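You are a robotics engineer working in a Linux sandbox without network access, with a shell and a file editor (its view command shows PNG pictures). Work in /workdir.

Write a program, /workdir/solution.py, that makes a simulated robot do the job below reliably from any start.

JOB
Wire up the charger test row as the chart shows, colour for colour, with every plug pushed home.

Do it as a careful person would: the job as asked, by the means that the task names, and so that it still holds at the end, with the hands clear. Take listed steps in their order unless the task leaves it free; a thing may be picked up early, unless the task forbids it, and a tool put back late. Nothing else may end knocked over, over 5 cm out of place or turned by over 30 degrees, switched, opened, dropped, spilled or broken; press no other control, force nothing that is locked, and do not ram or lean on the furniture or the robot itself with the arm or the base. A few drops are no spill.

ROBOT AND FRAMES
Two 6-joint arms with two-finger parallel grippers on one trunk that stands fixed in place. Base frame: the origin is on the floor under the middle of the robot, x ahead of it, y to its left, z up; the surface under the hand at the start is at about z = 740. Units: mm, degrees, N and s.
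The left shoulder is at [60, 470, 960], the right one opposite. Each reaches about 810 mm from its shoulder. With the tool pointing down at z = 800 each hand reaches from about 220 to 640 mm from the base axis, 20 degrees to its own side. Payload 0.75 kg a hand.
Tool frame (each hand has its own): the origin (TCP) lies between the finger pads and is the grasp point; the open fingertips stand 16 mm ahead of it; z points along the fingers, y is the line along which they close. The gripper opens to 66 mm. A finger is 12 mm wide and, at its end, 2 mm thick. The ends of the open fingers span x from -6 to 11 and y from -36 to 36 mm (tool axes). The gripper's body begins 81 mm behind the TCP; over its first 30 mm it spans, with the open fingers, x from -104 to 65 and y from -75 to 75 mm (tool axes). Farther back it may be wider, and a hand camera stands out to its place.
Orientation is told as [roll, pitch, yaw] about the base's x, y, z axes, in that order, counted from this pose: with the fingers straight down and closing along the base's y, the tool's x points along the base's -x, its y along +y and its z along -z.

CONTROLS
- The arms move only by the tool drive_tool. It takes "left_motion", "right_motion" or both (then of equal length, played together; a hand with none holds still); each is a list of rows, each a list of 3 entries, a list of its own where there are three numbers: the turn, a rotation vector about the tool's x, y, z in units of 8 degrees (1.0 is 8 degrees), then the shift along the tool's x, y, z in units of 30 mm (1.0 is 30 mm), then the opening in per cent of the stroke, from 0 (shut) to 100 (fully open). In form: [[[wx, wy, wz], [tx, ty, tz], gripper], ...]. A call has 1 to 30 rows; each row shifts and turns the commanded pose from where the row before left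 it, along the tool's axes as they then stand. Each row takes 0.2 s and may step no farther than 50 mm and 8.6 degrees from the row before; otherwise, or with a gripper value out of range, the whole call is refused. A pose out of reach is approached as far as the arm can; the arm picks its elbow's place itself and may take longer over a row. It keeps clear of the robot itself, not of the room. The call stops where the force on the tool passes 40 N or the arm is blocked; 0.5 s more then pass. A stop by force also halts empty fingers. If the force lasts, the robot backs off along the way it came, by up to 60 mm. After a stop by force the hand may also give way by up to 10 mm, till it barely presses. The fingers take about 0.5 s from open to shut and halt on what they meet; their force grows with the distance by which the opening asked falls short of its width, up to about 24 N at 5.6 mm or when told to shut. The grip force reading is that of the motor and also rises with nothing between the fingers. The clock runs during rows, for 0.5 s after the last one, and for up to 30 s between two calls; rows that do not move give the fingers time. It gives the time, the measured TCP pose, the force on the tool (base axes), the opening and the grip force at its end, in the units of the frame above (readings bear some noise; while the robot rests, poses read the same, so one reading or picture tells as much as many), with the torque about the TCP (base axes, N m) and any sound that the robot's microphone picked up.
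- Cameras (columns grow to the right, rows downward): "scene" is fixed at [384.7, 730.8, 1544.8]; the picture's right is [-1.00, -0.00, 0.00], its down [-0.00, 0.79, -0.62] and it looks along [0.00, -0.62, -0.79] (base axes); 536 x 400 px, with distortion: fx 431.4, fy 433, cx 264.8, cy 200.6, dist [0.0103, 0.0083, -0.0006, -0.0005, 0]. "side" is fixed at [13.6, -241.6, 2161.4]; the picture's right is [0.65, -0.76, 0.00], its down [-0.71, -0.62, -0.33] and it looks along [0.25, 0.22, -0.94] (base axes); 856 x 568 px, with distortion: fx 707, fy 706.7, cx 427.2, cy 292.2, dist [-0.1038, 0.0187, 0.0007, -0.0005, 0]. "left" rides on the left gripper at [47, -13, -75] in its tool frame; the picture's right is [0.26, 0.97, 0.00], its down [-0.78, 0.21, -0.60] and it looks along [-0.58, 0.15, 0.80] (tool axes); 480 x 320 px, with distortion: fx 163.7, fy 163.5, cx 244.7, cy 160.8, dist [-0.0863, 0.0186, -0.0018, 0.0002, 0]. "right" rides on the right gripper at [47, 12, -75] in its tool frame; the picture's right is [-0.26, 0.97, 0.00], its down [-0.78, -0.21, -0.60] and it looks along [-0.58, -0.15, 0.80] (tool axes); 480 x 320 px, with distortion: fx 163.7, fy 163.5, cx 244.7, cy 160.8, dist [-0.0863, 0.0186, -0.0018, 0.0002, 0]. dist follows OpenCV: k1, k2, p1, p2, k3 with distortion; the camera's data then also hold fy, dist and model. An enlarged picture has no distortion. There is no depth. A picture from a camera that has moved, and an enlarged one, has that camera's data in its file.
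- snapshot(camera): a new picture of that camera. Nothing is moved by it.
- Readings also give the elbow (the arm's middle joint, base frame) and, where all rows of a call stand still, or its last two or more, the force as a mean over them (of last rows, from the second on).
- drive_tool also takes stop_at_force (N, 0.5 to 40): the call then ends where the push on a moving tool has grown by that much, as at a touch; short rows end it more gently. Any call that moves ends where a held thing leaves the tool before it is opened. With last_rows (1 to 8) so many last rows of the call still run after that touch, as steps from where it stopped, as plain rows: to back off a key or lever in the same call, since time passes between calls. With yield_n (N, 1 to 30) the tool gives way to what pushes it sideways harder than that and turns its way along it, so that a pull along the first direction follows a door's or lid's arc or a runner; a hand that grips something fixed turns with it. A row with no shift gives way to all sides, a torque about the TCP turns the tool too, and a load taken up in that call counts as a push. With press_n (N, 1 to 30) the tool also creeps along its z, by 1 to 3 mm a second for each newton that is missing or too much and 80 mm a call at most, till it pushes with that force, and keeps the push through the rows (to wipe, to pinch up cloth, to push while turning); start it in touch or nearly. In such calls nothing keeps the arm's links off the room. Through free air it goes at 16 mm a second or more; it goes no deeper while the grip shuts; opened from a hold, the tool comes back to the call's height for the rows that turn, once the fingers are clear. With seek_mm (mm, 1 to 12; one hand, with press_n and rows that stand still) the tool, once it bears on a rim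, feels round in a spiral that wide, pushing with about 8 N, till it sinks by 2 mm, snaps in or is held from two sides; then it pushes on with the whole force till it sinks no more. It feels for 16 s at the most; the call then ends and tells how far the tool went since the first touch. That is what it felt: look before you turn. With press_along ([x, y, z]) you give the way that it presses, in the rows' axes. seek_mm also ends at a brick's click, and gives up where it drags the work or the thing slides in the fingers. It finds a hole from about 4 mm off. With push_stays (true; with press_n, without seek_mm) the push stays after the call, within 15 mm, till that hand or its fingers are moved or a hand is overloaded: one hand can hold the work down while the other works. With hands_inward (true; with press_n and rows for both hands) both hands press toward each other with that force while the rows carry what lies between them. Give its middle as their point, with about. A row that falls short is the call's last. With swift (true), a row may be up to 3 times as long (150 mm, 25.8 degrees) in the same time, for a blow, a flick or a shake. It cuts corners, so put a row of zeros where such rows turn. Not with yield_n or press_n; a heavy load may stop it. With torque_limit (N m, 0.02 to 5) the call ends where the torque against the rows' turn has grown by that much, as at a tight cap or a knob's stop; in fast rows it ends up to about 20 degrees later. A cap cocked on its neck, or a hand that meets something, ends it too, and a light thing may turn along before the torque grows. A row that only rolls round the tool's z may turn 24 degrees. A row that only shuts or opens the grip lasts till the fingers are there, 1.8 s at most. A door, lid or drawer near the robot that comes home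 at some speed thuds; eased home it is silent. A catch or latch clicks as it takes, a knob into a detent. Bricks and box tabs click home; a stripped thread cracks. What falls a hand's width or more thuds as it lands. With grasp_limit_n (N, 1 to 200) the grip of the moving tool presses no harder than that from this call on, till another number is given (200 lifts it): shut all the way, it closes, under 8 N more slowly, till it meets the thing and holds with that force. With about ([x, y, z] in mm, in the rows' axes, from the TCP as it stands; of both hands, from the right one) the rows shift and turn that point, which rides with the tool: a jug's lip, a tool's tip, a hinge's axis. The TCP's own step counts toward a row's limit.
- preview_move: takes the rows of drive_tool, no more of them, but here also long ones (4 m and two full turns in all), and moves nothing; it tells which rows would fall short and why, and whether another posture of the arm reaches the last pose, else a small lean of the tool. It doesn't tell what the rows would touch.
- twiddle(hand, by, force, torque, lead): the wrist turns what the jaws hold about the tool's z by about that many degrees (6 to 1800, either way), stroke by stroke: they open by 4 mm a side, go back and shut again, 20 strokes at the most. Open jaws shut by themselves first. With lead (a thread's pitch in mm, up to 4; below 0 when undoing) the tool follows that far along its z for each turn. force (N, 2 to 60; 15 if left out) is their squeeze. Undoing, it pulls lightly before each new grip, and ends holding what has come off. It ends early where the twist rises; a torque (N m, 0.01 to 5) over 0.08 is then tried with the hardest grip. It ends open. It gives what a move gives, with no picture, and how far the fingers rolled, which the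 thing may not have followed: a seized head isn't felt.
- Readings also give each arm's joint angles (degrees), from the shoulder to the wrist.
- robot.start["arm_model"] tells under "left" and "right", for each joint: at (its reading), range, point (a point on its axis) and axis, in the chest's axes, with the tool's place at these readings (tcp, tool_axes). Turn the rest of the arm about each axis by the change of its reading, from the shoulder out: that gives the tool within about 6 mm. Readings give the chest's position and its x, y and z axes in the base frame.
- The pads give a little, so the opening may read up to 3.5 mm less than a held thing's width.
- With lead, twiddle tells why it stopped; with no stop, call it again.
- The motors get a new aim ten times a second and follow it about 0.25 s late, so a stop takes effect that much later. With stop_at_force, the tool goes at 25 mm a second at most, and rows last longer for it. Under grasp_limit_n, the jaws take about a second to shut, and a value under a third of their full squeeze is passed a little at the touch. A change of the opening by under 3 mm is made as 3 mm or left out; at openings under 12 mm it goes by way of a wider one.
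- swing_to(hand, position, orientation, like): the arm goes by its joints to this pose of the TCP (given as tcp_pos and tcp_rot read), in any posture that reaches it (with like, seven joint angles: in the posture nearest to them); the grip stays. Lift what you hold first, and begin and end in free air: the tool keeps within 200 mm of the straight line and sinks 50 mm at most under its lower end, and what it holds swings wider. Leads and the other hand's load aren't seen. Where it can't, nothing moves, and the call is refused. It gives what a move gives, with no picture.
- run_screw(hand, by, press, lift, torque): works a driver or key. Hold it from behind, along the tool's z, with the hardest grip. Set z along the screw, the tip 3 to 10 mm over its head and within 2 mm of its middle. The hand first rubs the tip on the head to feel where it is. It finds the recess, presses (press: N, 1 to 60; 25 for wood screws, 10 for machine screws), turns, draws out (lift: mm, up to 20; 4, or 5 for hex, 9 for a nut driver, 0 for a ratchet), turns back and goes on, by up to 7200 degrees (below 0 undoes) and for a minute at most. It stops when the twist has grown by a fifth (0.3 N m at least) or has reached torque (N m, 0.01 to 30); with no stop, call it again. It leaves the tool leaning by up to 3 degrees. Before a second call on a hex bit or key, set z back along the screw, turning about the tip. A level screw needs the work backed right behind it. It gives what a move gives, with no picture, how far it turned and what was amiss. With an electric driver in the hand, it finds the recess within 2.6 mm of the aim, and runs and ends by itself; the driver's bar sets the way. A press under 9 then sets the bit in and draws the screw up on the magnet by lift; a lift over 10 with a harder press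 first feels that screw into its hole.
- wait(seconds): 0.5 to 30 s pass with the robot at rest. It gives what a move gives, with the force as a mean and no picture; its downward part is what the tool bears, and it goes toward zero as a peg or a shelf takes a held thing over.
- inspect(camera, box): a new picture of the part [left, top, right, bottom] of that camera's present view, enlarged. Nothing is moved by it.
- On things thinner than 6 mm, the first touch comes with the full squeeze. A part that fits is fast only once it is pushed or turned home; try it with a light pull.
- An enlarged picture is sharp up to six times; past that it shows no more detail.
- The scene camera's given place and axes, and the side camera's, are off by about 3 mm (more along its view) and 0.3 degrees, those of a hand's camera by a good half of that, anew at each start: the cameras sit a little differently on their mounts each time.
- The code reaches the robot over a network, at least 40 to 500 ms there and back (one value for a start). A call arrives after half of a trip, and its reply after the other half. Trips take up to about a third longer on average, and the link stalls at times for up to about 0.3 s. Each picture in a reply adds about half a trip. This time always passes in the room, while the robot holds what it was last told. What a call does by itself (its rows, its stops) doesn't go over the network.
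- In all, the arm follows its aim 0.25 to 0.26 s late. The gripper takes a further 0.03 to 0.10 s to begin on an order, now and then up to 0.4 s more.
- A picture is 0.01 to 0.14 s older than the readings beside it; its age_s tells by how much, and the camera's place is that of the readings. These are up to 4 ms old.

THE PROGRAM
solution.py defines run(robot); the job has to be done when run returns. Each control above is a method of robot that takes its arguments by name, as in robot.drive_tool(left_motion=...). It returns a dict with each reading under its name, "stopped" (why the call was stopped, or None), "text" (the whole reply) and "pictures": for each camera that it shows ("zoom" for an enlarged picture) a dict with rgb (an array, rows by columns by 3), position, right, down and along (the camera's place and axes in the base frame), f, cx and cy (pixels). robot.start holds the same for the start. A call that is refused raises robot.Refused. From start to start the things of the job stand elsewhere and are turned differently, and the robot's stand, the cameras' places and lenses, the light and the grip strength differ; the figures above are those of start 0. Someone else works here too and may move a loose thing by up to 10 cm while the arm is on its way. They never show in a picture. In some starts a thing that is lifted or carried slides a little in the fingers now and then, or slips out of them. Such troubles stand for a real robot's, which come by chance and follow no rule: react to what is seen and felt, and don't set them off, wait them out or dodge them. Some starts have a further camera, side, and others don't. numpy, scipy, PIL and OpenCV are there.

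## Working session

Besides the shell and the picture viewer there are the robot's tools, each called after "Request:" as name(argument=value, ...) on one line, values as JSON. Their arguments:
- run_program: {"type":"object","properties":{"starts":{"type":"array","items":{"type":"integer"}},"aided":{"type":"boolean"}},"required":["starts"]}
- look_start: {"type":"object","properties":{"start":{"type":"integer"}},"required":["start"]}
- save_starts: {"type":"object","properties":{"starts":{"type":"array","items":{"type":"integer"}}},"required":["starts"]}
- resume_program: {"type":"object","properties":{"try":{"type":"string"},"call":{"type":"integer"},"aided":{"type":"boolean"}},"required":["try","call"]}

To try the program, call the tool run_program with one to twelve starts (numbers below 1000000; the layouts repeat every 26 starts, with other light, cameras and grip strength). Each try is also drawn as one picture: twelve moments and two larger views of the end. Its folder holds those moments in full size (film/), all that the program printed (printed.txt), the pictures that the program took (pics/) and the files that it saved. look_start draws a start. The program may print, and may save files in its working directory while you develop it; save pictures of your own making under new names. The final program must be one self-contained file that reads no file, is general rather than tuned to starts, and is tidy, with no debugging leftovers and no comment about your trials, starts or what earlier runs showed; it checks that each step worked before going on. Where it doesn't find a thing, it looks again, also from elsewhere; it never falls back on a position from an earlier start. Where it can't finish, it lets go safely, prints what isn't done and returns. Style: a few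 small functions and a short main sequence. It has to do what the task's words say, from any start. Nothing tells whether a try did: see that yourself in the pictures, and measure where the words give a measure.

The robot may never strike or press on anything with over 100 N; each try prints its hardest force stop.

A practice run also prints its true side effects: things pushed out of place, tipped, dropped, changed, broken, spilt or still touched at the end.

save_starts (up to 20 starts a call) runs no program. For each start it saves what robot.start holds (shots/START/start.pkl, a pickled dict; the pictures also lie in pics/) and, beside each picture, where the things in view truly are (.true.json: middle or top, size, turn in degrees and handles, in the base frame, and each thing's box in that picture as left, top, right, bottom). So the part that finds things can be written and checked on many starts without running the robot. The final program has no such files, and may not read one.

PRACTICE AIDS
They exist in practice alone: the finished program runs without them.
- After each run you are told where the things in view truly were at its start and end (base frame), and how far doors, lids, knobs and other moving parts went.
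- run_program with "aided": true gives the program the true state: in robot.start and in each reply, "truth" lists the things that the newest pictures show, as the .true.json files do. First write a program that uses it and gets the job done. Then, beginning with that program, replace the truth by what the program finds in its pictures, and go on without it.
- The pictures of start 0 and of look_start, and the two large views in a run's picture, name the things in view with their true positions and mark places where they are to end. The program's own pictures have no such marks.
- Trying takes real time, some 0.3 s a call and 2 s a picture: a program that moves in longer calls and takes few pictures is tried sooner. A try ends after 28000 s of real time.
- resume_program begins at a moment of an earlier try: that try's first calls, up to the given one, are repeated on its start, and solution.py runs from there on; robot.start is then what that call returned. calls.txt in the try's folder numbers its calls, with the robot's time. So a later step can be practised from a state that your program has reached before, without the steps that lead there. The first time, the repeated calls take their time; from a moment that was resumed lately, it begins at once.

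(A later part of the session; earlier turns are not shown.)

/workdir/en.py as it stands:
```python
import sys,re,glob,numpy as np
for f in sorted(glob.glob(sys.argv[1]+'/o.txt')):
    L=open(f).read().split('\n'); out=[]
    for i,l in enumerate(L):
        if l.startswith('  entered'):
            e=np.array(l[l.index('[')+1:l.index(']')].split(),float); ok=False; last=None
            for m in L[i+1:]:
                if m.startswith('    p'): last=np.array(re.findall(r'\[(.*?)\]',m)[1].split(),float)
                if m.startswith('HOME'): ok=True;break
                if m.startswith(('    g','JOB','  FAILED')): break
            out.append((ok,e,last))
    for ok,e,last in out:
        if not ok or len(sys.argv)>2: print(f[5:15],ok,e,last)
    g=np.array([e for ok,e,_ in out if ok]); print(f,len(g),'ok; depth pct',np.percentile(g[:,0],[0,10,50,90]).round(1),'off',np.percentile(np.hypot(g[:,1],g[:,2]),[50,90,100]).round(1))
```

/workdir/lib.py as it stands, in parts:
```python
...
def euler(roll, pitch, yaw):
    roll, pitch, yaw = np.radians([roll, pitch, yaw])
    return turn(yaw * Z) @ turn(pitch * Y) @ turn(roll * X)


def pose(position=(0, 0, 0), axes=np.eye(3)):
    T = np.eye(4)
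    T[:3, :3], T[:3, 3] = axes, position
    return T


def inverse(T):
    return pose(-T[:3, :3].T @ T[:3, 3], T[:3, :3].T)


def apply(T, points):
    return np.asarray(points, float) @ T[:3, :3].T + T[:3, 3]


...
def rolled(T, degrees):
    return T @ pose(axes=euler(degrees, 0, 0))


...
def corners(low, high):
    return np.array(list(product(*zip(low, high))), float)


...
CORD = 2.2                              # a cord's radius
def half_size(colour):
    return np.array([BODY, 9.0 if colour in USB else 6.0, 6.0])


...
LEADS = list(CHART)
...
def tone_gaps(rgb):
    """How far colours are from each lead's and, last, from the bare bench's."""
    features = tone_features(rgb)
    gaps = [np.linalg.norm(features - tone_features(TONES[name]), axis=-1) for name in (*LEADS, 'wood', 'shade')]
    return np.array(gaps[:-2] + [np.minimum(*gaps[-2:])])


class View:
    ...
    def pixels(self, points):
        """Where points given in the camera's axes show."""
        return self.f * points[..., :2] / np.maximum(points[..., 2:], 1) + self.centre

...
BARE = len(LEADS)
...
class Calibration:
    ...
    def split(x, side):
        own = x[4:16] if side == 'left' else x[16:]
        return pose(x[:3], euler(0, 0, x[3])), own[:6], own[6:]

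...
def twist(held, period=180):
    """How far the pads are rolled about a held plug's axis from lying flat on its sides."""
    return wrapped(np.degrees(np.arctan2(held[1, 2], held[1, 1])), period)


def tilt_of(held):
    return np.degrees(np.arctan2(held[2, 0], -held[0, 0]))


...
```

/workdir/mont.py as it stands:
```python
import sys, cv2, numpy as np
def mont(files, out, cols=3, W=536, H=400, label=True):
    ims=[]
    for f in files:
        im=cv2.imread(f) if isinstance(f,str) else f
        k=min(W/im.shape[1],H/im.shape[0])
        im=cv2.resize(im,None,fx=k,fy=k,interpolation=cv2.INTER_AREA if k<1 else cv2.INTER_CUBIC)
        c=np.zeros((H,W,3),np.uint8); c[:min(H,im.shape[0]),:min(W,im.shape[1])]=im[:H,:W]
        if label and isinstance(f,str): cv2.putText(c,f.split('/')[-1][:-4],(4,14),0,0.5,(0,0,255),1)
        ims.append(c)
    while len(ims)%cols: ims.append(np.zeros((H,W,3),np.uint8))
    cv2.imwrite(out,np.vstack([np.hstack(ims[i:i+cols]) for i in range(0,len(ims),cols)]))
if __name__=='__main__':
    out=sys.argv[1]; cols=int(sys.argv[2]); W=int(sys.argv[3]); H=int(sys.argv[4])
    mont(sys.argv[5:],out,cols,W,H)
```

```bash
cd /workdir && cat src/geo.py; cat build.sh v.sh jp.sh; ls runs | tail -30; cat t1.py | head -50
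```

```text
from collections import Counter, namedtuple
from contextlib import suppress
from functools import lru_cache, partial
from itertools import combinations, product
from operator import itemgetter

import cv2
import numpy as np
from scipy.spatial import cKDTree
from scipy.spatial.transform import Rotation

X, Y, Z = np.eye(3)
FINGERS_DOWN = np.diag([-1.0, 1.0, -1.0])
first = itemgetter(0)


# ---------------------------------------------------------------- geometry

def unit(v):
    return v / (np.linalg.norm(v, axis=-1, keepdims=True) + 1e-12)


def turn(vector):
    return cv2.Rodrigues(np.array(vector, float))[0]


def euler(roll, pitch, yaw):
    roll, pitch, yaw = np.radians([roll, pitch, yaw])
    return turn(yaw * Z) @ turn(pitch * Y) @ turn(roll * X)


def pose(position=(0, 0, 0), axes=np.eye(3)):
    T = np.eye(4)
    T[:3, :3], T[:3, 3] = axes, position
    return T


def inverse(T):
    return pose(-T[:3, :3].T @ T[:3, 3], T[:3, :3].T)


def apply(T, points):
    return np.asarray(points, float) @ T[:3, :3].T + T[:3, 3]


def moved(T, step):
    """T after a shift (mm) and a turn (rad) in its own axes."""
    return T @ pose(step[:3], turn(step[3:]))


def between(A, B):
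    """The step that moves A onto B."""
    D = inverse(A) @ B
    return np.r_[D[:3, 3], Rotation.from_matrix(D[:3, :3]).as_rotvec()]


def raised(T, height):
    return pose(height * Z) @ T


def lying(x, y, yaw, z=6.0):
    return pose([x, y, z], euler(0, 0, yaw))


def rolled(T, degrees):
    return T @ pose(axes=euler(degrees, 0, 0))


def heading(T):
    return np.degrees(np.arctan2(T[1, 0], T[0, 0]))


def roll_of(T):
    return np.degrees(np.arctan2(T[2, 1], T[2, 2]))


def distance(a, b):
    return np.linalg.norm(np.subtract(a, b))


def wrapped(degrees, period=360):
    return (degrees + period / 2) % period - period / 2


def spread(shift, degrees):
    """Covariance of a step from its standard deviations."""
    return np.diag(np.r_[shift * np.ones(3), np.radians(degrees) * np.ones(3)] ** 2)


def corners(low, high):
    return np.array(list(product(*zip(low, high))), float)


def crosses(origins, directions, low, high):
    """Which rays pass through a box."""
    t = np.stack([low - origins, high - origins]) / np.where(abs(directions) < 1e-9, 1e-9, directions)
    enter, leave = t.min(0).max(-1), t.max(0).min(-1)
    return (enter < leave) & (leave > 0)


def gap_to(points, low, high):
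    """How far the nearest of the points is outside a box."""
    return np.maximum(low - points, points - high).max(1).min(initial=np.inf)


class Chain:
    """Kinematics of one arm, with angles in degrees."""
    JOINTS = [0, 1, 3, 4, 5, 6]

    def __init__(self, start, side):
        model = start['arm_model'][side]
        chest = np.array(start['chest position'], float)
        self.limits = np.array(model['range'])[self.JOINTS]
        self.points = np.array(model['point'])[self.JOINTS] + chest
        self.axes = unit(np.array(model['axis'])[self.JOINTS])
        self.tool = pose(model['tcp'] + chest, Rotation.from_matrix(np.transpose(model['tool_axes'])).as_matrix())
        self.start = np.array(model['at'])[self.JOINTS]
        links = self.links(-self.start)
        self.points = np.array([apply(L, p) for L, p in zip(links, self.points)])
        self.axes = np.round([L[:3, :3] @ a for L, a in zip(links, self.axes)])
        self.tool = links[-1] @ self.tool
        self.signs = self.axes.sum(1)

    def links(self, q):
        T, out = np.eye(4), []
        for axis, point, angle in zip(self.axes, self.points, np.radians(q)):
            R = turn(axis * angle)
            T = T @ pose(point - R @ point, R)
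            out.append(T)
        return out

    def forward(self, q):
        return self.links(q)[-1] @ self.tool

    def slopes(self, q, point):
        """How a point of the tool moves with each joint, in mm a degree."""
        places = np.array([apply(self.forward(q + 0.01 * e), point) for e in np.eye(7, 6, -1)])
        return (places[1:] - places[0]).T / 0.01

    def shifted(self, q, shift, point=(0, 0, 0)):
        """Joint angles that shift a point of the tool while the wrist rests."""
        goal, q = apply(self.forward(q), point) + shift, q.copy()
        for _ in range(4):
            q[:3] += np.clip(np.linalg.solve(self.slopes(q, point)[:, :3], goal - apply(self.forward(q), point)), -12, 12)
            q[2] = max(q[2], 18)
        return q

    def solve(self, T):
        """Elbow-up joint angles for a tool pose, or None if the arm is too short."""
        shoulder, elbow, wrist = self.points[[1, 2, 4]]
        hand = T @ inverse(self.tool)
        d = apply(hand, wrist) - shoulder
        upper, fore = elbow - shoulder, wrist - elbow
        a, b, c = (np.linalg.norm(v) for v in (upper, fore, d))
        if not abs(a - b) + 1 < c < a + b:
            return None
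        lean = np.arctan2(np.hypot(d[0], d[1]), d[2]) - np.arccos((a * a + c * c - b * b) / (2 * a * c))
        bend = np.pi - np.arccos((a * a + b * b - c * c) / (2 * a * b))
        q1, q2 = np.arctan2(d[1], d[0]), lean - np.arctan2(upper[0], upper[2])
        q3 = lean + bend - np.arctan2(fore[0], fore[2]) - q2
        W = (turn(q1 * Z) @ turn((q2 + q3) * Y)).T @ hand[:3, :3]
        return np.degrees([q1, q2, q3, np.arctan2(W[1, 2], W[0, 2]), np.arccos(np.clip(W[2, 2], -1, 1)),
                           np.arctan2(W[2, 1], -W[2, 0])]) * self.signs

    def allows(self, q):
        inside = np.all(q > self.limits[:, 0] + 1.5) and np.all(q < self.limits[:, 1] - 1.5)
        return inside and 22 < q[2] < 153 and q[4] > 10 and abs(q[3]) < 130

    def swing(self, start, end):
        """How far the joints turn the tool about the vertical between two postures, in radians."""
        poses = (self.forward(q) for q in np.linspace(start, end, 4))
        return np.diff(np.unwrap([np.arctan2(T[1, 1], T[0, 1]) for T in poses])).sum()

    def line(self, start, end, pace):
        """Joint angles along a straight line that turns the tool about the vertical the way the joints can."""
        A, B, swing = self.forward(start), self.forward(end), self.swing(start, end)
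        rest = between(A, pose(axes=turn(-swing * Z)) @ B)[3:]
        angle = np.degrees(np.hypot(swing, np.linalg.norm(rest)))
        count = int(max(distance(A[:3, 3], B[:3, 3]) / pace, angle / 7)) + 1
        qs = [start]
        for t in np.arange(1, count + 1) / count:
            axes = turn(t * swing * Z) @ A[:3, :3] @ turn(t * rest)
            q = end if t == 1 else self.solve(pose(A[:3, 3] + t * (B[:3, 3] - A[:3, 3]), axes))
            if q is not None and self.allows(q):
                qs += list(np.linspace(qs[-1], q, int(abs(q - qs[-1]).max() / 14) + 2)[1:])
        return qs[1:]
#!/bin/bash
# dev build (with logging) by default; "./build.sh final" strips the lines marked #D
cd /workdir; S="src/geo.py src/model.py src/vision.py src/arm.py src/job.py"
if [ "$1" = final ]; then cat $S | grep -v '#D$' > solution.py; else cat $S dbg.py "$@" > solution.py; fi
cat $S dbg.py libx.py | sed "s/LOG=open('o.txt','w')/LOG=sys.stdout/" > lib.py
python3 -m py_compile solution.py
#!/bin/bash
grep -E 'JOB|HOME|SETBACK|SHORT|END|plan|tug|settle|STOP|lay down|HEARD.*(pop|thud)|LOST|FAILED|hand over' $1/o.txt | sed -E 's/\(0.0, (-?[0-9]+)[^)]*\)/\1/; s/ t ([0-9]+)\.[0-9]* call [0-9]*/ t\1/; s/  */ /g; s/settle.*twist ([-0-9]*).*/settle \1/; s/STOP (left|right) .*(force|leav|left the|block).*/STOP \2/; s/SETBACK (outer )?stopped.*//; s/ 6\. *\] \[ *0\. 0\. / /; s/HEARD //; s/plan //; s/clutter/cl/; s/ lies/ r/; s/(pop|thud) (left|right).*/\U\1/' | cut -c1-110 | awk '{printf "%s%s", (/^(JOB|LOST|END)/?"\n":" |"), $0}' | sed -E 's/\[ /[/g; s/ \]/]/g; s/([0-9])\.[0-9]*/\1/g; s/HOME [a-z]* -?[0-9]*/HOME/; s/^JOB //; s/ try /#/; s/\| /|/g; s/ \|/|/g; s/ [0-9]+\] \[-?[0-9]+ -?[0-9]+ / /g; s/left/L/g; s/right/R/g; s/ twist/ tw/' | cut -c1-${2:-260}; echo
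#!/bin/bash
# jp.sh run t0 t1 [cols] : montage of debug pictures between robot times
r=$1; f=$(awk -v a=$2 -v b=$3 '/^JOB/{for(i=1;i<=NF;i++) if($i=="t") t=$(i+1)} t>=a && t<=b && /\[d[0-9]+\]/{match($0,/d[0-9]+/); print substr($0,RSTART,RLENGTH)}' $r/o.txt)
fs=""; for x in $f; do fs="$fs $(ls $r/${x}_*)"; done
echo $fs | wc -w
python3 mont.py m.png ${4:-4} ${5:-480} ${6:-320} $fs
010_start25
011_start25
012_start25
013_start25
014_start25
015_start27
015_start29
015_start33
015_start37
015_start40
015_start46
016_start0
016_start1
016_start2
017_start0
017_start1
017_start2
018_start2
019_start2
020_start0
021_start0
022_start0
023_start0
024_start0
025_start0
025_start1
025_start2
025_start3
025_start4
025_start5
from lib import *
class R: pass
for s in (0,1,2):
    r=R(); r.start=pickle.load(open(f'shots/{s}/start.pkl','rb'))
    Vs=load_views(f'runs/017_start{s}'); cell=Cell(r,Vs[0].rec['row'])
    for V in Vs:
        if V.rec['tag'][0]!='survey': break
        cell.note(V)
    t=time.time(); j=next_job(cell); print(j[:2],j.aside,time.time()-t)
    for c in LEADS:
        for j in loose_ends(cell,c):
            t=time.time(); w=plan(cell,j); tr=[l for l in LEADS if traps(l,j.socket,j.plug[:3,3])]
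            w=staging_way(cell,c,j.plug)
            if tr and w.kind: print(c,j.socket[1],pp(j.plug),tr,w.kind,pp(staging_pose(cell,j,w.arm,w.held)@w.held),round(time.time()-t,1))
print(tilt_of(hold(33)))
```

```bash
cd /workdir && ./v.sh runs/025_start2 150 | head -120; ls runs/025_start2 | grep -v '^d[0-9]'
```

```text
black -99 [-123 -210 -80] ASIDE#0 t133|stage R 0 (20, 0) r -0 cl 13|lay down [-160 -200 -30] tw -1
orange -346 [-36 -371 -90]#0 t167|stage R 2 (35, 0) r 4 cl 0|lay down [-100 -400 -90] tw 0
orange -346 [-98 -396 -80]#1 t215|insert R 0 (20, 0) r -2 cl 0|HOME
orange -219 [-48 -45 90]#0 t285
orange -219 False#0 t290
orange -219 [-124 -229 120]#0 t299
orange -219 [-75 -124 60]#0 t304|insert R 0 (20, 0) r 0 cl 0|HOME
green 139 [-95 326 90] ASIDE#0 t377|stage L 0 (20, 0) r 3 cl 0|lay down [-120 200 90] tw -2
red 346 [-48 370 80]#0 t423|stage L 0 (20, -12) r -0 cl 0|lay down [-100 360 90] tw -2
red 219 [-98 47 -90]#0 t459|insert L 0 (30, 0) r 2 cl 0|HOME
red 346 [-99 361 90]#1 t536
red 346 [-100 410 40]#1 t540|insert L 0 (20, 0) r 2 cl 0|HOME
green -292 [-114 -307 -90]#0 t602
green 139 [-120 203 90]#1 t610|insert L 0 (30, 0) r 3 cl 0|HOME
green -292 [-126 -365 -130]#0 t679|insert R 1 (25, 0) r -0 cl 0|HOME
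yellow 179 [-144 -56 70]#0 t763|stage R 0 (5, 0) r 0 cl 13|lay down [-100 40 30] tw -0
white -179 [-156 8 -70] ASIDE#0 t812|stage L 0 (20, 0) r 1 cl 18|lay down [-160 -120 -60] tw -0
yellow 179 [-101 41 30]#1 t872
yellow 179 [-134 60 80]#1 t878|insert L 0 (20, 0) r 3 cl 0|HOME
yellow 27 [-207 -252 -100]#0 t945
yellow 27 [-254 -372 -110]#0 t953
yellow 27 False#0 t959
yellow 27 [-191 -77 -100]#0 t964|stage L 0 (20, 0) r 1 cl 24|lay down [-100 20 0] tw 0
yellow 27 [-113 -17 -40]#1 t1017
yellow 27 False#1 t1020
yellow 27 [-41 187 20]#1 t1037
yellow 27 False#1 t1041
yellow 27 [-165 25 -80]#1 t1051
yellow 27 False#1 t1060
yellow 27 [-168 95 80]#1 t1078
yellow 27 False#1 t1083
yellow 27 [-162 23 -70]#1 t1119
yellow 27 False#1 t1128|tug yellow [-123 -6 -36] R 0 by [-68 57 0]
yellow 27 [-192 14 -60]#2 t1189|stage L 0 (20, 0) r -0 cl 20|lay down [-100 0 0] tw -1
yellow 27 [-99 -11 -20]#3 t1234|stage L 0 (20, 0) r -0 cl 0|lay down [-100 -40 0] tw -0
yellow 27 [-93 -50 -20]#4 t1280|insert L 0 (30, 0) r -0 cl 3|HOME
black -99 [-16 -122 -50]#1 t1349
black -99 [-27 -159 -20]#1 t1356|insert R 0 (30, 0) r -0 cl 0|HOME
black 99 [-184 235 60]#0 t1430
black 99 False#0 t1438
black 99 [-135 159 70]#0 t1453|stage L 0 (20, 0) r 3 cl 12|lay down [-200 80 90] tw -1
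black 99 [-199 85 70]#1 t1487|insert L 0 (30, 0) r 3 cl 0|STOP force|STOP force|STOP force|STOP force|STOP force|STOP force|STOP force|STOP force|STOP
black 99 [-194 62 -40]#2 t1629|insert L 2 (20, -17) r -35 cl 0|HOME
white -179 [-134 -131 -100]#1 t1698|insert R 0 (30, 0) r 0 cl 0|HOME
white -27 [-189 191 130]#0 t1766
white -27 False#0 t1776
white -27 [-150 103 110]#0 t1782|stage L 0 (5, 0) r -0 cl 10|lay down [-100 60 60] tw 0
white -27 [-96 66 50]#1 t1824|stage R 0 (20, 0) r -0 cl 10|lay down [-100 -60 0] tw 2|STOP force||THUD
white -27 False#2 t1870
white -27 [-88 45 50]#2 t1883|stage R 0 (20, 0) r 0 cl 9|lay down [-120 -40 0] tw 1|POP
LOST yellow 27 False
LOST yellow 179 True
yellow 179 [-15 179 4]#2 t1957|insert L 0 (30, 0) r -1 cl 0|POP|HOME
white -27 [-130 -18 30]#3 t2030|stage R 0 (20, 0) r -0 cl 4|lay down [-100 0 0] tw -0
white -27 [-108 14 20]#4 t2064|insert R 0 (30, 0) r -0 cl 0|THUD|STOP L the||
white -27 False#5 t2097
white -27 [-131 71 70]#5 t2111|stage L 0 (20, 0) r -0 cl 13|lay down [-100 0 0] tw -0
white -27 [-111 21 30]#6 t2154|insert R 0 (30, 0) r 0 cl 11|settle 16|lay down [-100 -20 30] tw 0
white -27 [-97 -21 30]#7 t2220|stage R 0 (20, 0) r -0 cl 0|lay down [-100 0 0] tw -0
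yellow 27 False#5 t2258
yellow 27 [-179 -56 -80]#5 t2271|stage L 0 (20, 12) r 16 cl 13|lay down [-100 -40 -30] tw -0
yellow 27 [-102 -41 -40]#6 t2308|insert L 0 (30, 0) r -1 cl 0|HOME
blue 292 [-242 423 90]#0 t2380|insert L 0 (25, 0) r 1 cl 0|HOME
blue -139 [-246 -212 -90]#0 t2442|stage R 2 (20, -22) r -1 cl 0|lay down [-100 -40 0] tw -5
blue -139 [-99 -41 0]#1 t2494|insert R 0 (30, 0) r -0 cl 0|HOME
white -27 [-117 21 30]#8 t2561|insert R 0 (30, 0) r -0 cl 13|STOP force|HOME
END 14 {} real 1610

calls.txt
end_scene.jpg
end_side.jpg
film
film.png
o.txt
pics
printed.txt
rec.pkl
solution.py
```

```bash
cd /workdir && ls runs/025_start*/d*_map.png; python3 mont.py m.png 2 808 282 $(for s in 0 1 2 3 4 5; do ls runs/025_start$s/d*_map.png | head -1; done)
```

```text
runs/025_start0/d013_map.png
runs/025_start0/d112_map.png
runs/025_start1/d021_map.png
runs/025_start1/d158_map.png
runs/025_start1/d254_map.png
runs/025_start1/d474_map.png
runs/025_start2/d023_map.png
runs/025_start2/d120_map.png
runs/025_start2/d252_map.png
runs/025_start3/d013_map.png
runs/025_start3/d133_map.png
runs/025_start4/d013_map.png
runs/025_start4/d230_map.png
runs/025_start5/d012_map.png
runs/025_start5/d123_map.png
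runs/025_start5/d124_map.png
runs/025_start5/d125_map.png
runs/025_start5/d126_map.png
runs/025_start5/d127_map.png
runs/025_start5/d128_map.png
runs/025_start5/d129_map.png
runs/025_start5/d130_map.png
runs/025_start5/d131_map.png
runs/025_start5/d132_map.png
runs/025_start5/d212_map.png
runs/025_start5/d275_map.png
runs/025_start5/d276_map.png
runs/025_start5/d277_map.png
runs/025_start5/d278_map.png
runs/025_start5/d279_map.png
runs/025_start5/d280_map.png
runs/025_start5/d310_map.png
runs/025_start5/d311_map.png
runs/025_start5/d312_map.png
runs/025_start5/d313_map.png
runs/025_start5/d314_map.png
runs/025_start5/d315_map.png
runs/025_start5/d316_map.png
runs/025_start5/d317_map.png
runs/025_start5/d318_map.png
runs/025_start5/d319_map.png
runs/025_start5/d320_map.png
runs/025_start5/d321_map.png
runs/025_start5/d322_map.png
runs/025_start5/d323_map.png
runs/025_start5/d324_map.png
runs/025_start5/d325_map.png
runs/025_start5/d351_map.png
```

View /workdir/m.png

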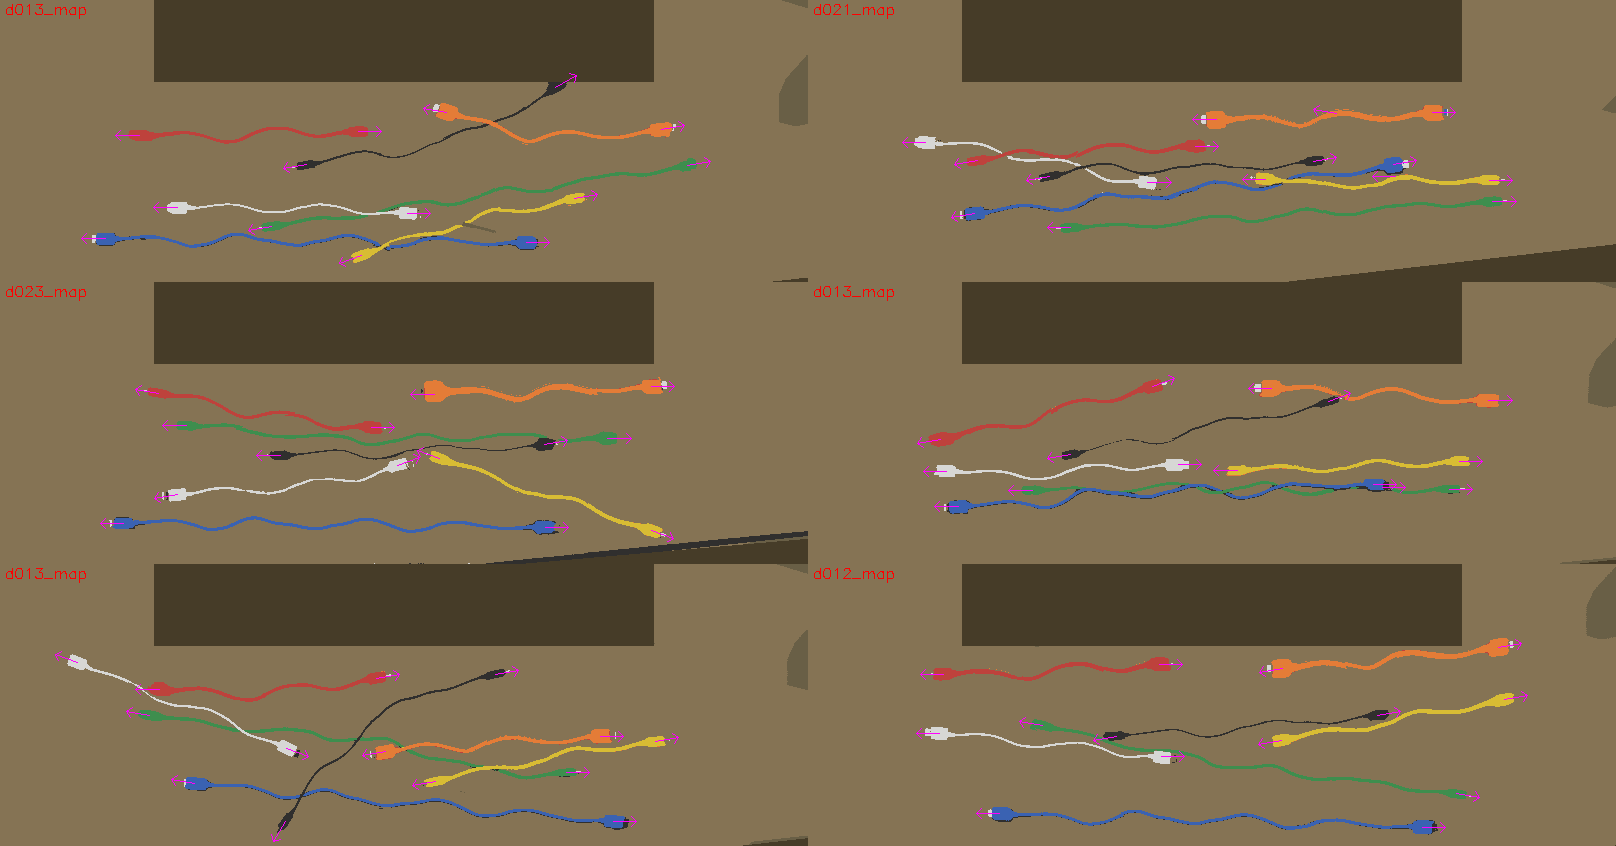

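```bash
cd /workdir && cat c3.py libx.py; cat ck.py; python3 ck.py 'runs/025*' | cut -c1-200 | head -40
```

```text
from lib import *
import glob,re,os
caged={(2,548),(5,857),(4,832),(4,1463),(2,1042),(2,1069),(1,1862),(1,1840),(1,1811),(2,652),(5,414)}
os.makedirs('cc',exist_ok=True); out=[]
for run in sorted(glob.glob('runs/025_start*')):
    S=int(run[-1]); Vs=load_views(run); wired=set(); jobs=[]
    for l in open(run+'/o.txt'):
        m=re.match(r'(HOME|LOST) (\w+) \(0.0, ([-\d.]+)',l)
        if m: (wired.add if m[1]=='HOME' else wired.discard)((m[2],m[3]))
        if l.startswith('JOB'): jobs.append(dict(c=l.split()[1],call=int(l.split()[-1]),w={c for c,_ in wired},p=None,plan=None))
        m=re.match(r'  sight \w+ \[(.*?)\] \[(.*?)\]',l)
        if m and jobs[-1]['p'] is None: jobs[-1]['p']=lying(*np.array(m[1].split(),float)[:2],float(m[2].split()[2]))
        if l.startswith('  plan'): jobs[-1]['plan']=l.split()[1]+' cl '+l.split()[-1]
    for j,k in zip(jobs,jobs[1:]+[dict(call=1e9)]):
        vs=[V for V in Vs if j['call']<V.rec['n']<=k['call']]
        cl=[V for V in vs if V.rec['tag'][0]=='close']; he=[V.rec['n'] for V in vs if V.rec['tag'][0]=='held' and V.rec['tag'][3]==2.5]
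        if not(cl and j['plan'] and j['p'] is not None): continue
        V=cl[0]; b=Bench(V.rec['row']); b.paint(V,V.rec['row'],BOXES); c=j['c']; half=half_size(c)[1]; pl=(*j['p'][:2,3],heading(j['p']))
        F=b.foreign(c); W=F*np.isin(b.cells,[LEADS.index(x) for x in j['w']])
        side=np.arange(half+1,half+10,1.5); side=np.r_[side,-side]
        r=[[100*b.shares(M,pl,a+np.linspace(-8,8,9),ys)[0] for M,ys in((F,np.linspace(1-half,half-1,9)),(W,side),(F,side))] for a in(-1,-7,6)]
        isc=any((S,n) in caged for n in he); out.append((r[0],isc))
        if max(r[0])>2 or isc:
            name=f'{S}_{he[0] if he else 0}'
            print(name,c,j['plan'],'CAGED'*isc,np.round(r).astype(int).tolist())
            if max(r[0][:2])>2 or isc:
                u=V.pixels(apply(inverse(V.pose),j['p'][:3,3])).astype(int); im=np.clip(np.pad(V.rgb[:,:,::-1],((100,100),(100,100),(0,0))),0,255).astype(np.uint8)
                cv2.imwrite(f'cc/{int(r[0][0]):02d}_{int(r[0][1]):02d}_{name}{"C"*isc}.jpg',im[u[1]+20:u[1]+180,u[0]+20:u[0]+180])
print(len(out))
def undist(p):
    K=np.array([[p['f'],0,p['cx']],[0,p.get('fy',p['f']),p['cy']],[0,0,1]]); K2=K.copy(); K2[1,1]=p['f']
    q=dict(p); q['rgb']=cv2.undistort(p['rgb'],K,np.array(p['dist'],float),None,K2); return q
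import json
def true_row(s):
    r=pickle.load(open('/workdir/rows.pkl','rb'))[s]; return pose(np.mean([k[1] for k in r],0),euler(0,0,np.mean([k[2] for k in r])))
def true_plugs(s):
    seen={}
    for c in ('side','scene','left','right'):
        T=json.load(open(f'/workdir/shots/{s}/pics/000_{c}.true.json')); T=T['things'] if isinstance(T,dict) else T
        for t in T:
            if t['name'].endswith('plug'): seen[(t['name'],tuple(t['centre']))]=t
    return list(seen.values())
def load_views(run):
    R=pickle.load(open(f'{run}/rec.pkl','rb')); out=[]
    import glob
    names=sorted(glob.glob(run+'/pics/*_zoom.png'),key=lambda f:int(f.split('/')[-1].split('_')[0]))
    calls=[int(l.split()[0]) for l in open(run+'/calls.txt') if l.strip().endswith('inspect')]
    for v in R['views']:
        f=names[calls.index(v['n'])]
        p=json.load(open(f[:-3]+'json')); p['rgb']=cv2.imread(f)[:,:,::-1]
        V=View(p,v['gains'],False); V.pose=v['pose']; V.rec=v
        for part in fingers(v['opening']): V.hide(apply(inverse(v['camera']),part),V.f/160)
        out.append(V)
    return out
import sys,re,glob,numpy as np,collections
for f in sorted(glob.glob(sys.argv[1]+'/o.txt')):
    h=collections.defaultdict(list)
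    for l in open(f):
        m=re.match(r'CHECK (\w+) \(0.0, ([-\d.]+).*\) (\d+) ([\d.]+) \[(.*?)\] \[(.*?)\]',l)
        if m: h[m[1],int(float(m[2]))].append(('%.1f'%float(m[5].split()[0])+('(%d)'%float(m[6].split()[2]) if abs(float(m[6].split()[2]))>3.5 else '')) if int(m[3])>15 and float(m[4])>.45 else 'x')
        m=re.match(r'HOME (\w+) \(0.0, ([-\d.]+)',l)
        if m: h[m[1],int(float(m[2]))].append('H')
    print(f)
    for k,v in h.items():
        if any(x not in 'xH' and float(x.split('(')[0])<-0.95 for x in (v if len(sys.argv)<3 else v[-1:])): print('  ',k,' '.join(v))
runs/025_start0/o.txt
runs/025_start1/o.txt
   ('white', -27) H -3.5(-14) -3.2(-13) H -0.7 -2.3 -2.4 H 0.3 0.2 -2.2(-8) -2.1(-9) H -0.1 -0.3
   ('yellow', 27) H -0.3 -0.8 -0.8 -0.1 -0.3 -0.3 -0.1 -0.5 -1.0 -0.7 -0.6 -0.6
   ('green', -292) H -0.3 -0.4 -0.5 -0.5 -0.5 -0.5 -0.5 -0.5 -0.4 -0.5 -1.1(-3) -1.1(-3)
   ('black', -99) H x x H 0.0 -0.1 x x H -3.0 -2.5 H 0.1
   ('blue', 292) H -1.6(14) -1.6(13) -1.8(12) -1.9(11) -1.8(12) -1.8(11) -2.0(10) -2.0(10) -2.0(10)
   ('blue', -139) H x x H -5.6 -5.4 H -1.3(-5) -1.3(-5) -1.2 -1.3 -1.3
runs/025_start2/o.txt
   ('yellow', 179) H -2.3(4) -2.2(4) H 0.0 -0.2
runs/025_start3/o.txt
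   ('black', 99) H -1.8
runs/025_start4/o.txt
   ('white', -179) H -2.0(-6) -2.2(-6) H -0.2 -0.1
   ('green', 139) H -0.9 -1.1 -0.8 -0.6
runs/025_start5/o.txt
   ('yellow', 179) H -2.7 -3.4 H -0.0 -0.0 -0.1
   ('yellow', 27) H -0.3(-5) -0.1(-5) -0.5(-5) x x H -1.1 -1.1 -1.1
   ('white', -179) H -2.8 -2.9 H -0.3 0.0 -0.3 -0.3 -0.3
   ('red', 219) H -0.5 -0.2 -1.7 -1.4(5) -1.8(5) -2.5 -2.2 H 0.1
   ('black', -99) H -2.6 -2.7 H -0.8 -0.8 -0.8
```

```bash
cd /workdir && cat > c4.py <<'E'
from lib import *
import glob,os
for f in glob.glob('cc/*'): os.remove(f)
def thick(view, plug, colour, k=0.8):
    scale = view.f / plug[2, 3]
    near = np.zeros(view.clear.shape, np.uint8); half = half_size(colour) + [6, 4, 2]
    cv2.fillConvexPoly(near, cv2.convexHull(np.int32(view.pixels(apply(plug, corners(-half - 4*X, half - 10*X))))), 1)
    labels = np.where(view.clear > 0, tone_gaps(view.rgb).argmin(0), BARE)
    disc = cv2.getStructuringElement(cv2.MORPH_ELLIPSE, (int(k * 2 * CORD * scale),) * 2)
    M = sum(cv2.morphologyEx(np.uint8(labels == o), cv2.MORPH_OPEN, disc) for o in range(BARE) if LEADS[o] != colour)
    return (M * near).sum() / scale ** 2, M, near
known={'5_2_548','5_5_857','5_4_832','5_4_1463','5_2_1042','5_2_1069','5_1_1862','5_1_1840','5_1_1811','5_2_652','5_5_414','5_1_2215'}
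res=[]
for n,V,P,colour in pickle.load(open('H.pkl','rb')):
    V.rgb=V.rgb.astype(np.float32); V.clear=V.clear.astype(np.float32)
    s,m,body=thick(V,P,colour); s=int(s)
    im=np.clip(V.rgb[:,:,::-1],0,255).astype(np.uint8).copy()
    for x,col in((m,(255,0,255)),(body,(255,255,0))):
        cs,_=cv2.findContours(np.uint8(x),cv2.RETR_LIST,cv2.CHAIN_APPROX_NONE); cv2.drawContours(im,cs,-1,col,1)
    cv2.imwrite(f'cc/{s:04d}_{n}{"K"*(n in known)}.jpg',im); res.append(s)
    if n in known: print(n,s,end='; ')
print(len(res),np.histogram(res,[0,1,10,20,40,80,160,1e5])[0])
E
python3 c4.py; python3 mont.py m.png 7 270 180 $(ls cc/* | sort -r | head -42); grep -h '  opening' runs/025*/o.txt | tr '\n' ' '
```

```text
5_1_1811 96; 5_1_1840 177; 5_1_1862 235; 5_1_2215 60; 5_2_548 149; 5_2_652 87; 5_2_1042 286; 5_2_1069 288; 5_4_832 60; 5_4_1463 166; 5_5_414 52; 5_5_857 129; 414 [309  18  20  14  22  24   7]
  opening 3.0   opening 2.9   opening 2.0   opening 0.0   opening 2.3   opening 7.7   opening 0.8   opening 2.7   opening 1.5 
```

View /workdir/m.png

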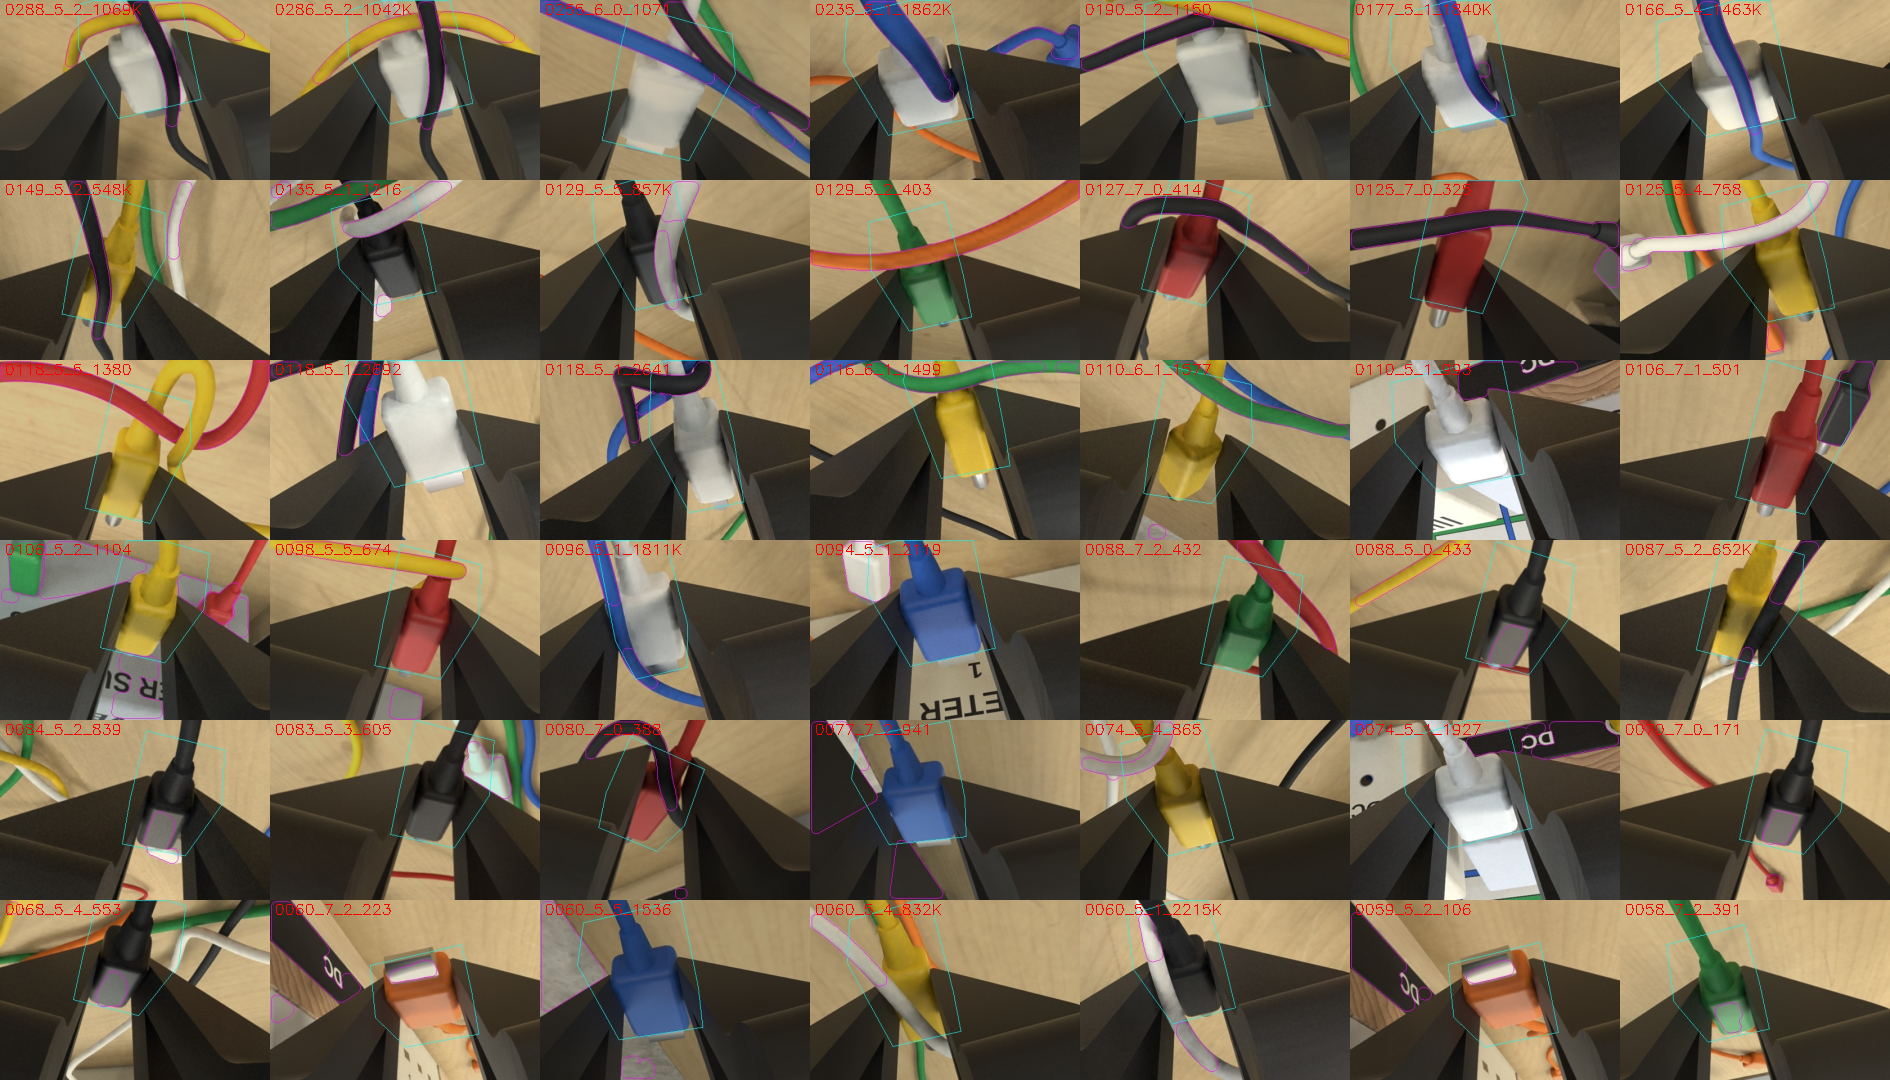

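```bash
cd /workdir && python3 mont.py m.png 5 360 240 $(ls runs/025*/d*_pinch.jpg); grep -h -B1 '  opening' runs/025*/o.txt | grep -v '^--' | paste - - | cut -c1-120
```

```text
  lowered [1.17 0.3  3.71] [-0.12 -0.06  2.16]	  opening 3.0
  lowered [-0.89  2.    4.76] [ 1.67 -1.33  1.7 ]	  opening 2.9
  lowered [1.33 1.81 4.28] [-0.83 -1.26 -1.25]	  opening 2.0
  lowered [0.77 2.38 4.38] [0.34 1.6  3.63]	  opening 0.0
  lowered [ 0.16 -0.01  4.59] [2.24 1.74 0.72]	  opening 2.3
  lowered [0.67 1.44 5.16] [-0.17  0.38  1.85]	  opening 7.7
  lowered [1.57 0.91 3.11] [-0.57 -0.54  0.06]	  opening 0.8
  lowered [1.19 0.15 4.81] [-1.07  0.34 -2.16]	  opening 2.7
  lowered [ 0.09 -0.08  3.62] [ 0.44 -0.56  2.3 ]	  opening 1.5
```

View /workdir/m.png

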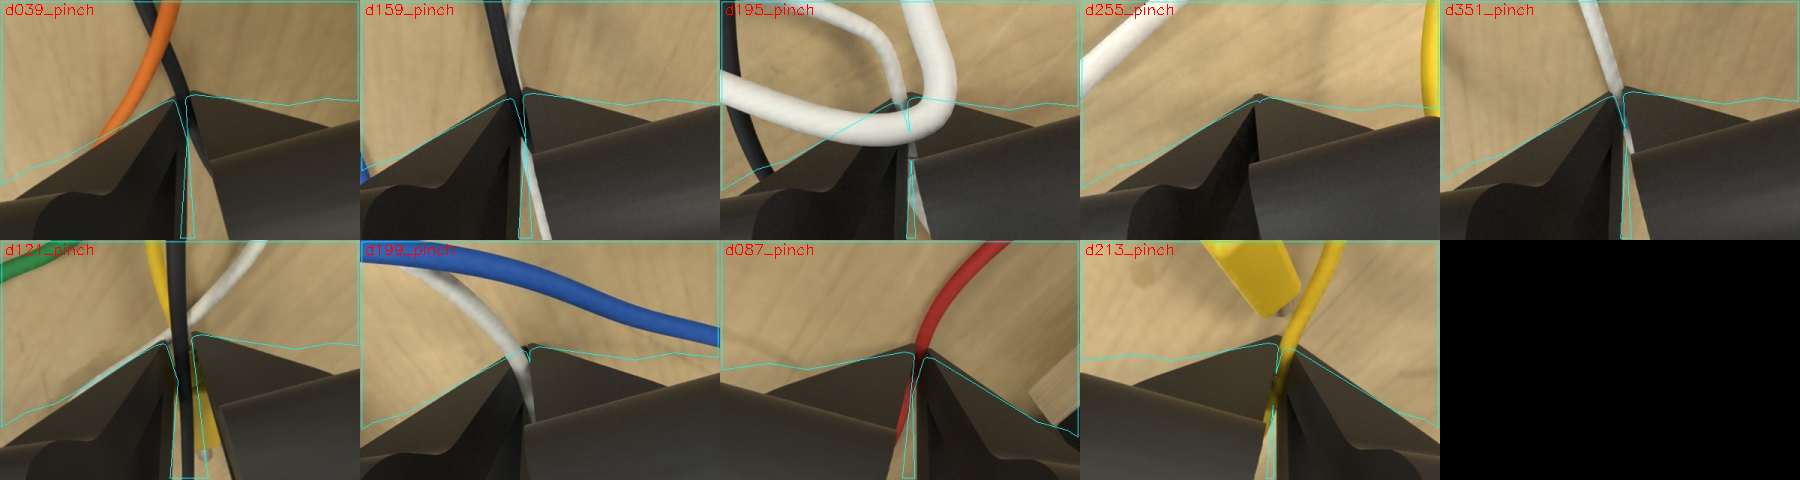

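```bash
cd /workdir && cat > g1.py <<'E'
from lib import *
import glob,re,collections
R=[]
for f in sorted(glob.glob(sys.argv[1]+'/o.txt')):
    cur=None
    for l in open(f):
        if l.startswith('  insert cost'): cur=dict(f=f,d=None,ent=0,top=0,n=0)
        if cur is None: continue
        m=re.match(r'  held (\w+) \[(.*?)\] \[(.*?)\]',l)
        if m:
            cur['n']+=1
            if cur['d'] is None:
                H=pose(np.array(m[2].split(),float),euler(*np.array(m[3].split(),float))); H=rolled(H,-twist(H))
                cur['d']=-apply(inverse(H),corners((-6.2,0,16.3),(6.2,0,16.3)))[:,2].min(); cur['c']=m[1]; cur['t']=tilt_of(H)
        m=re.match(r'    p \[ *([\d.]+)',l)
        if m: cur['top']=max(cur['top'],float(m[1]))
        if l.startswith(('HOME','  FAILED','  SETBACK')):
            if cur['d'] is not None: cur['r']=l.split()[0]; R.append(cur)
            cur=None
for lo,hi in ((-9,1.5),(1.5,2.5),(2.5,3.2),(3.2,4),(4,5),(5,12)):
    S=[r for r in R if lo<=r['d']<hi]
    if S: print(lo,hi,len(S),collections.Counter(r['r'] for r in S),'first',sum(r['n']==1 and r['r']=='HOME' for r in S),'top',np.median([r['top'] for r in S]))
E
python3 g1.py 'runs/025*'; python3 g1.py 'runs/01[5-7]*'; python3 en.py 'runs/025*' | tail -5 | cut -c1-200
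```

```text
1.5 2.5 6 Counter({'HOME': 6}) first 5 top 23.0
2.5 3.2 23 Counter({'HOME': 19, 'FAILED': 3, 'SETBACK': 1}) first 17 top 23.0
3.2 4 30 Counter({'HOME': 30}) first 26 top 23.0
4 5 32 Counter({'HOME': 32}) first 30 top 20.0
5 12 18 Counter({'HOME': 17, 'FAILED': 1}) first 14 top 20.0
-9 1.5 9 Counter({'HOME': 7, 'SETBACK': 2}) first 6 top 0.0
1.5 2.5 19 Counter({'HOME': 15, 'SETBACK': 4}) first 11 top 0.0
2.5 3.2 16 Counter({'HOME': 13, 'SETBACK': 3}) first 12 top 3.0
3.2 4 26 Counter({'HOME': 23, 'SETBACK': 3}) first 22 top 10.0
4 5 20 Counter({'HOME': 18, 'SETBACK': 2}) first 13 top 20.0
5 12 4 Counter({'HOME': 2, 'SETBACK': 2}) first 2 top 0.0
025_start5 False [ 2.01 -0.58 -0.81] None
025_start5 False [ 2.44  0.65 -0.03] None
025_start5 False [ 2.39 -0.43 -0.96] None
025_start5 False [ 2.88 -1.59  5.36] [ 3.32 -2.41  5.93]
runs/025_start5/o.txt 18 ok; depth pct [2.6 2.9 3.4 4.3] off [0.9 1.4 1.8]
```

```bash
cd /workdir && cat > g2.py <<'E'
import glob,re,sys,numpy as np
R=[]
for f in sorted(glob.glob(sys.argv[1]+'/o.txt')):
    cur=None
    for l in open(f):
        if l.startswith('  entered'): cur=dict(f=f[5:15],e=np.array(l.split('[')[1].split(']')[0].split(),float),p={},s=False); R.append(cur)
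        if cur is None: continue
        m=re.match(r'    p \[ *([\d.]+).*?\] \[(.*?)\]',l)
        if m and not cur['s']: cur['p'][int(float(m[1]))]=float(m[2].split()[0])
        if 'HEARD' in l and 'snap' in l: cur['s']=True
        if l.startswith(('HOME','  FAILED','  SETBACK','  held','JOB')): cur=None
for F in (12,16,20,23):
    a=np.array([r['p'][F] for r in R if r['s'] and F in r['p']]); b=np.array([r['p'][F] for r in R if not r['s'] and F in r['p']])
    print(F,len(a),np.sort(a)[:8].round(1),np.median(a),'| fail',np.sort(b).round(1))
E
python3 g2.py 'runs/025*'
```

```text
12 104 [2.9 3.  3.2 3.3 3.3 3.5 3.8 3.8] 5.23 | fail [3.  3.1 3.2 3.2 3.5 3.7 3.8 3.9 4.  6.7]
16 101 [3.2 4.4 4.4 4.4 4.7 4.7 4.7 4.8] 6.47 | fail [3.  3.2 3.4 3.5 3.6 3.8 3.9 4.  4.2 7.6]
20 58 [5.8 6.  6.1 6.2 6.2 6.3 6.3 6.3] 7.605 | fail [3.1 3.3 3.7 3.8 3.9 4.  5.3 7.9]
23 15 [6.4 6.8 7.1 7.6 7.9 8.1 8.2 8.3] 8.26 | fail [3.1 3.7 3.7 4.2 5.5 6.9 8.6]
```

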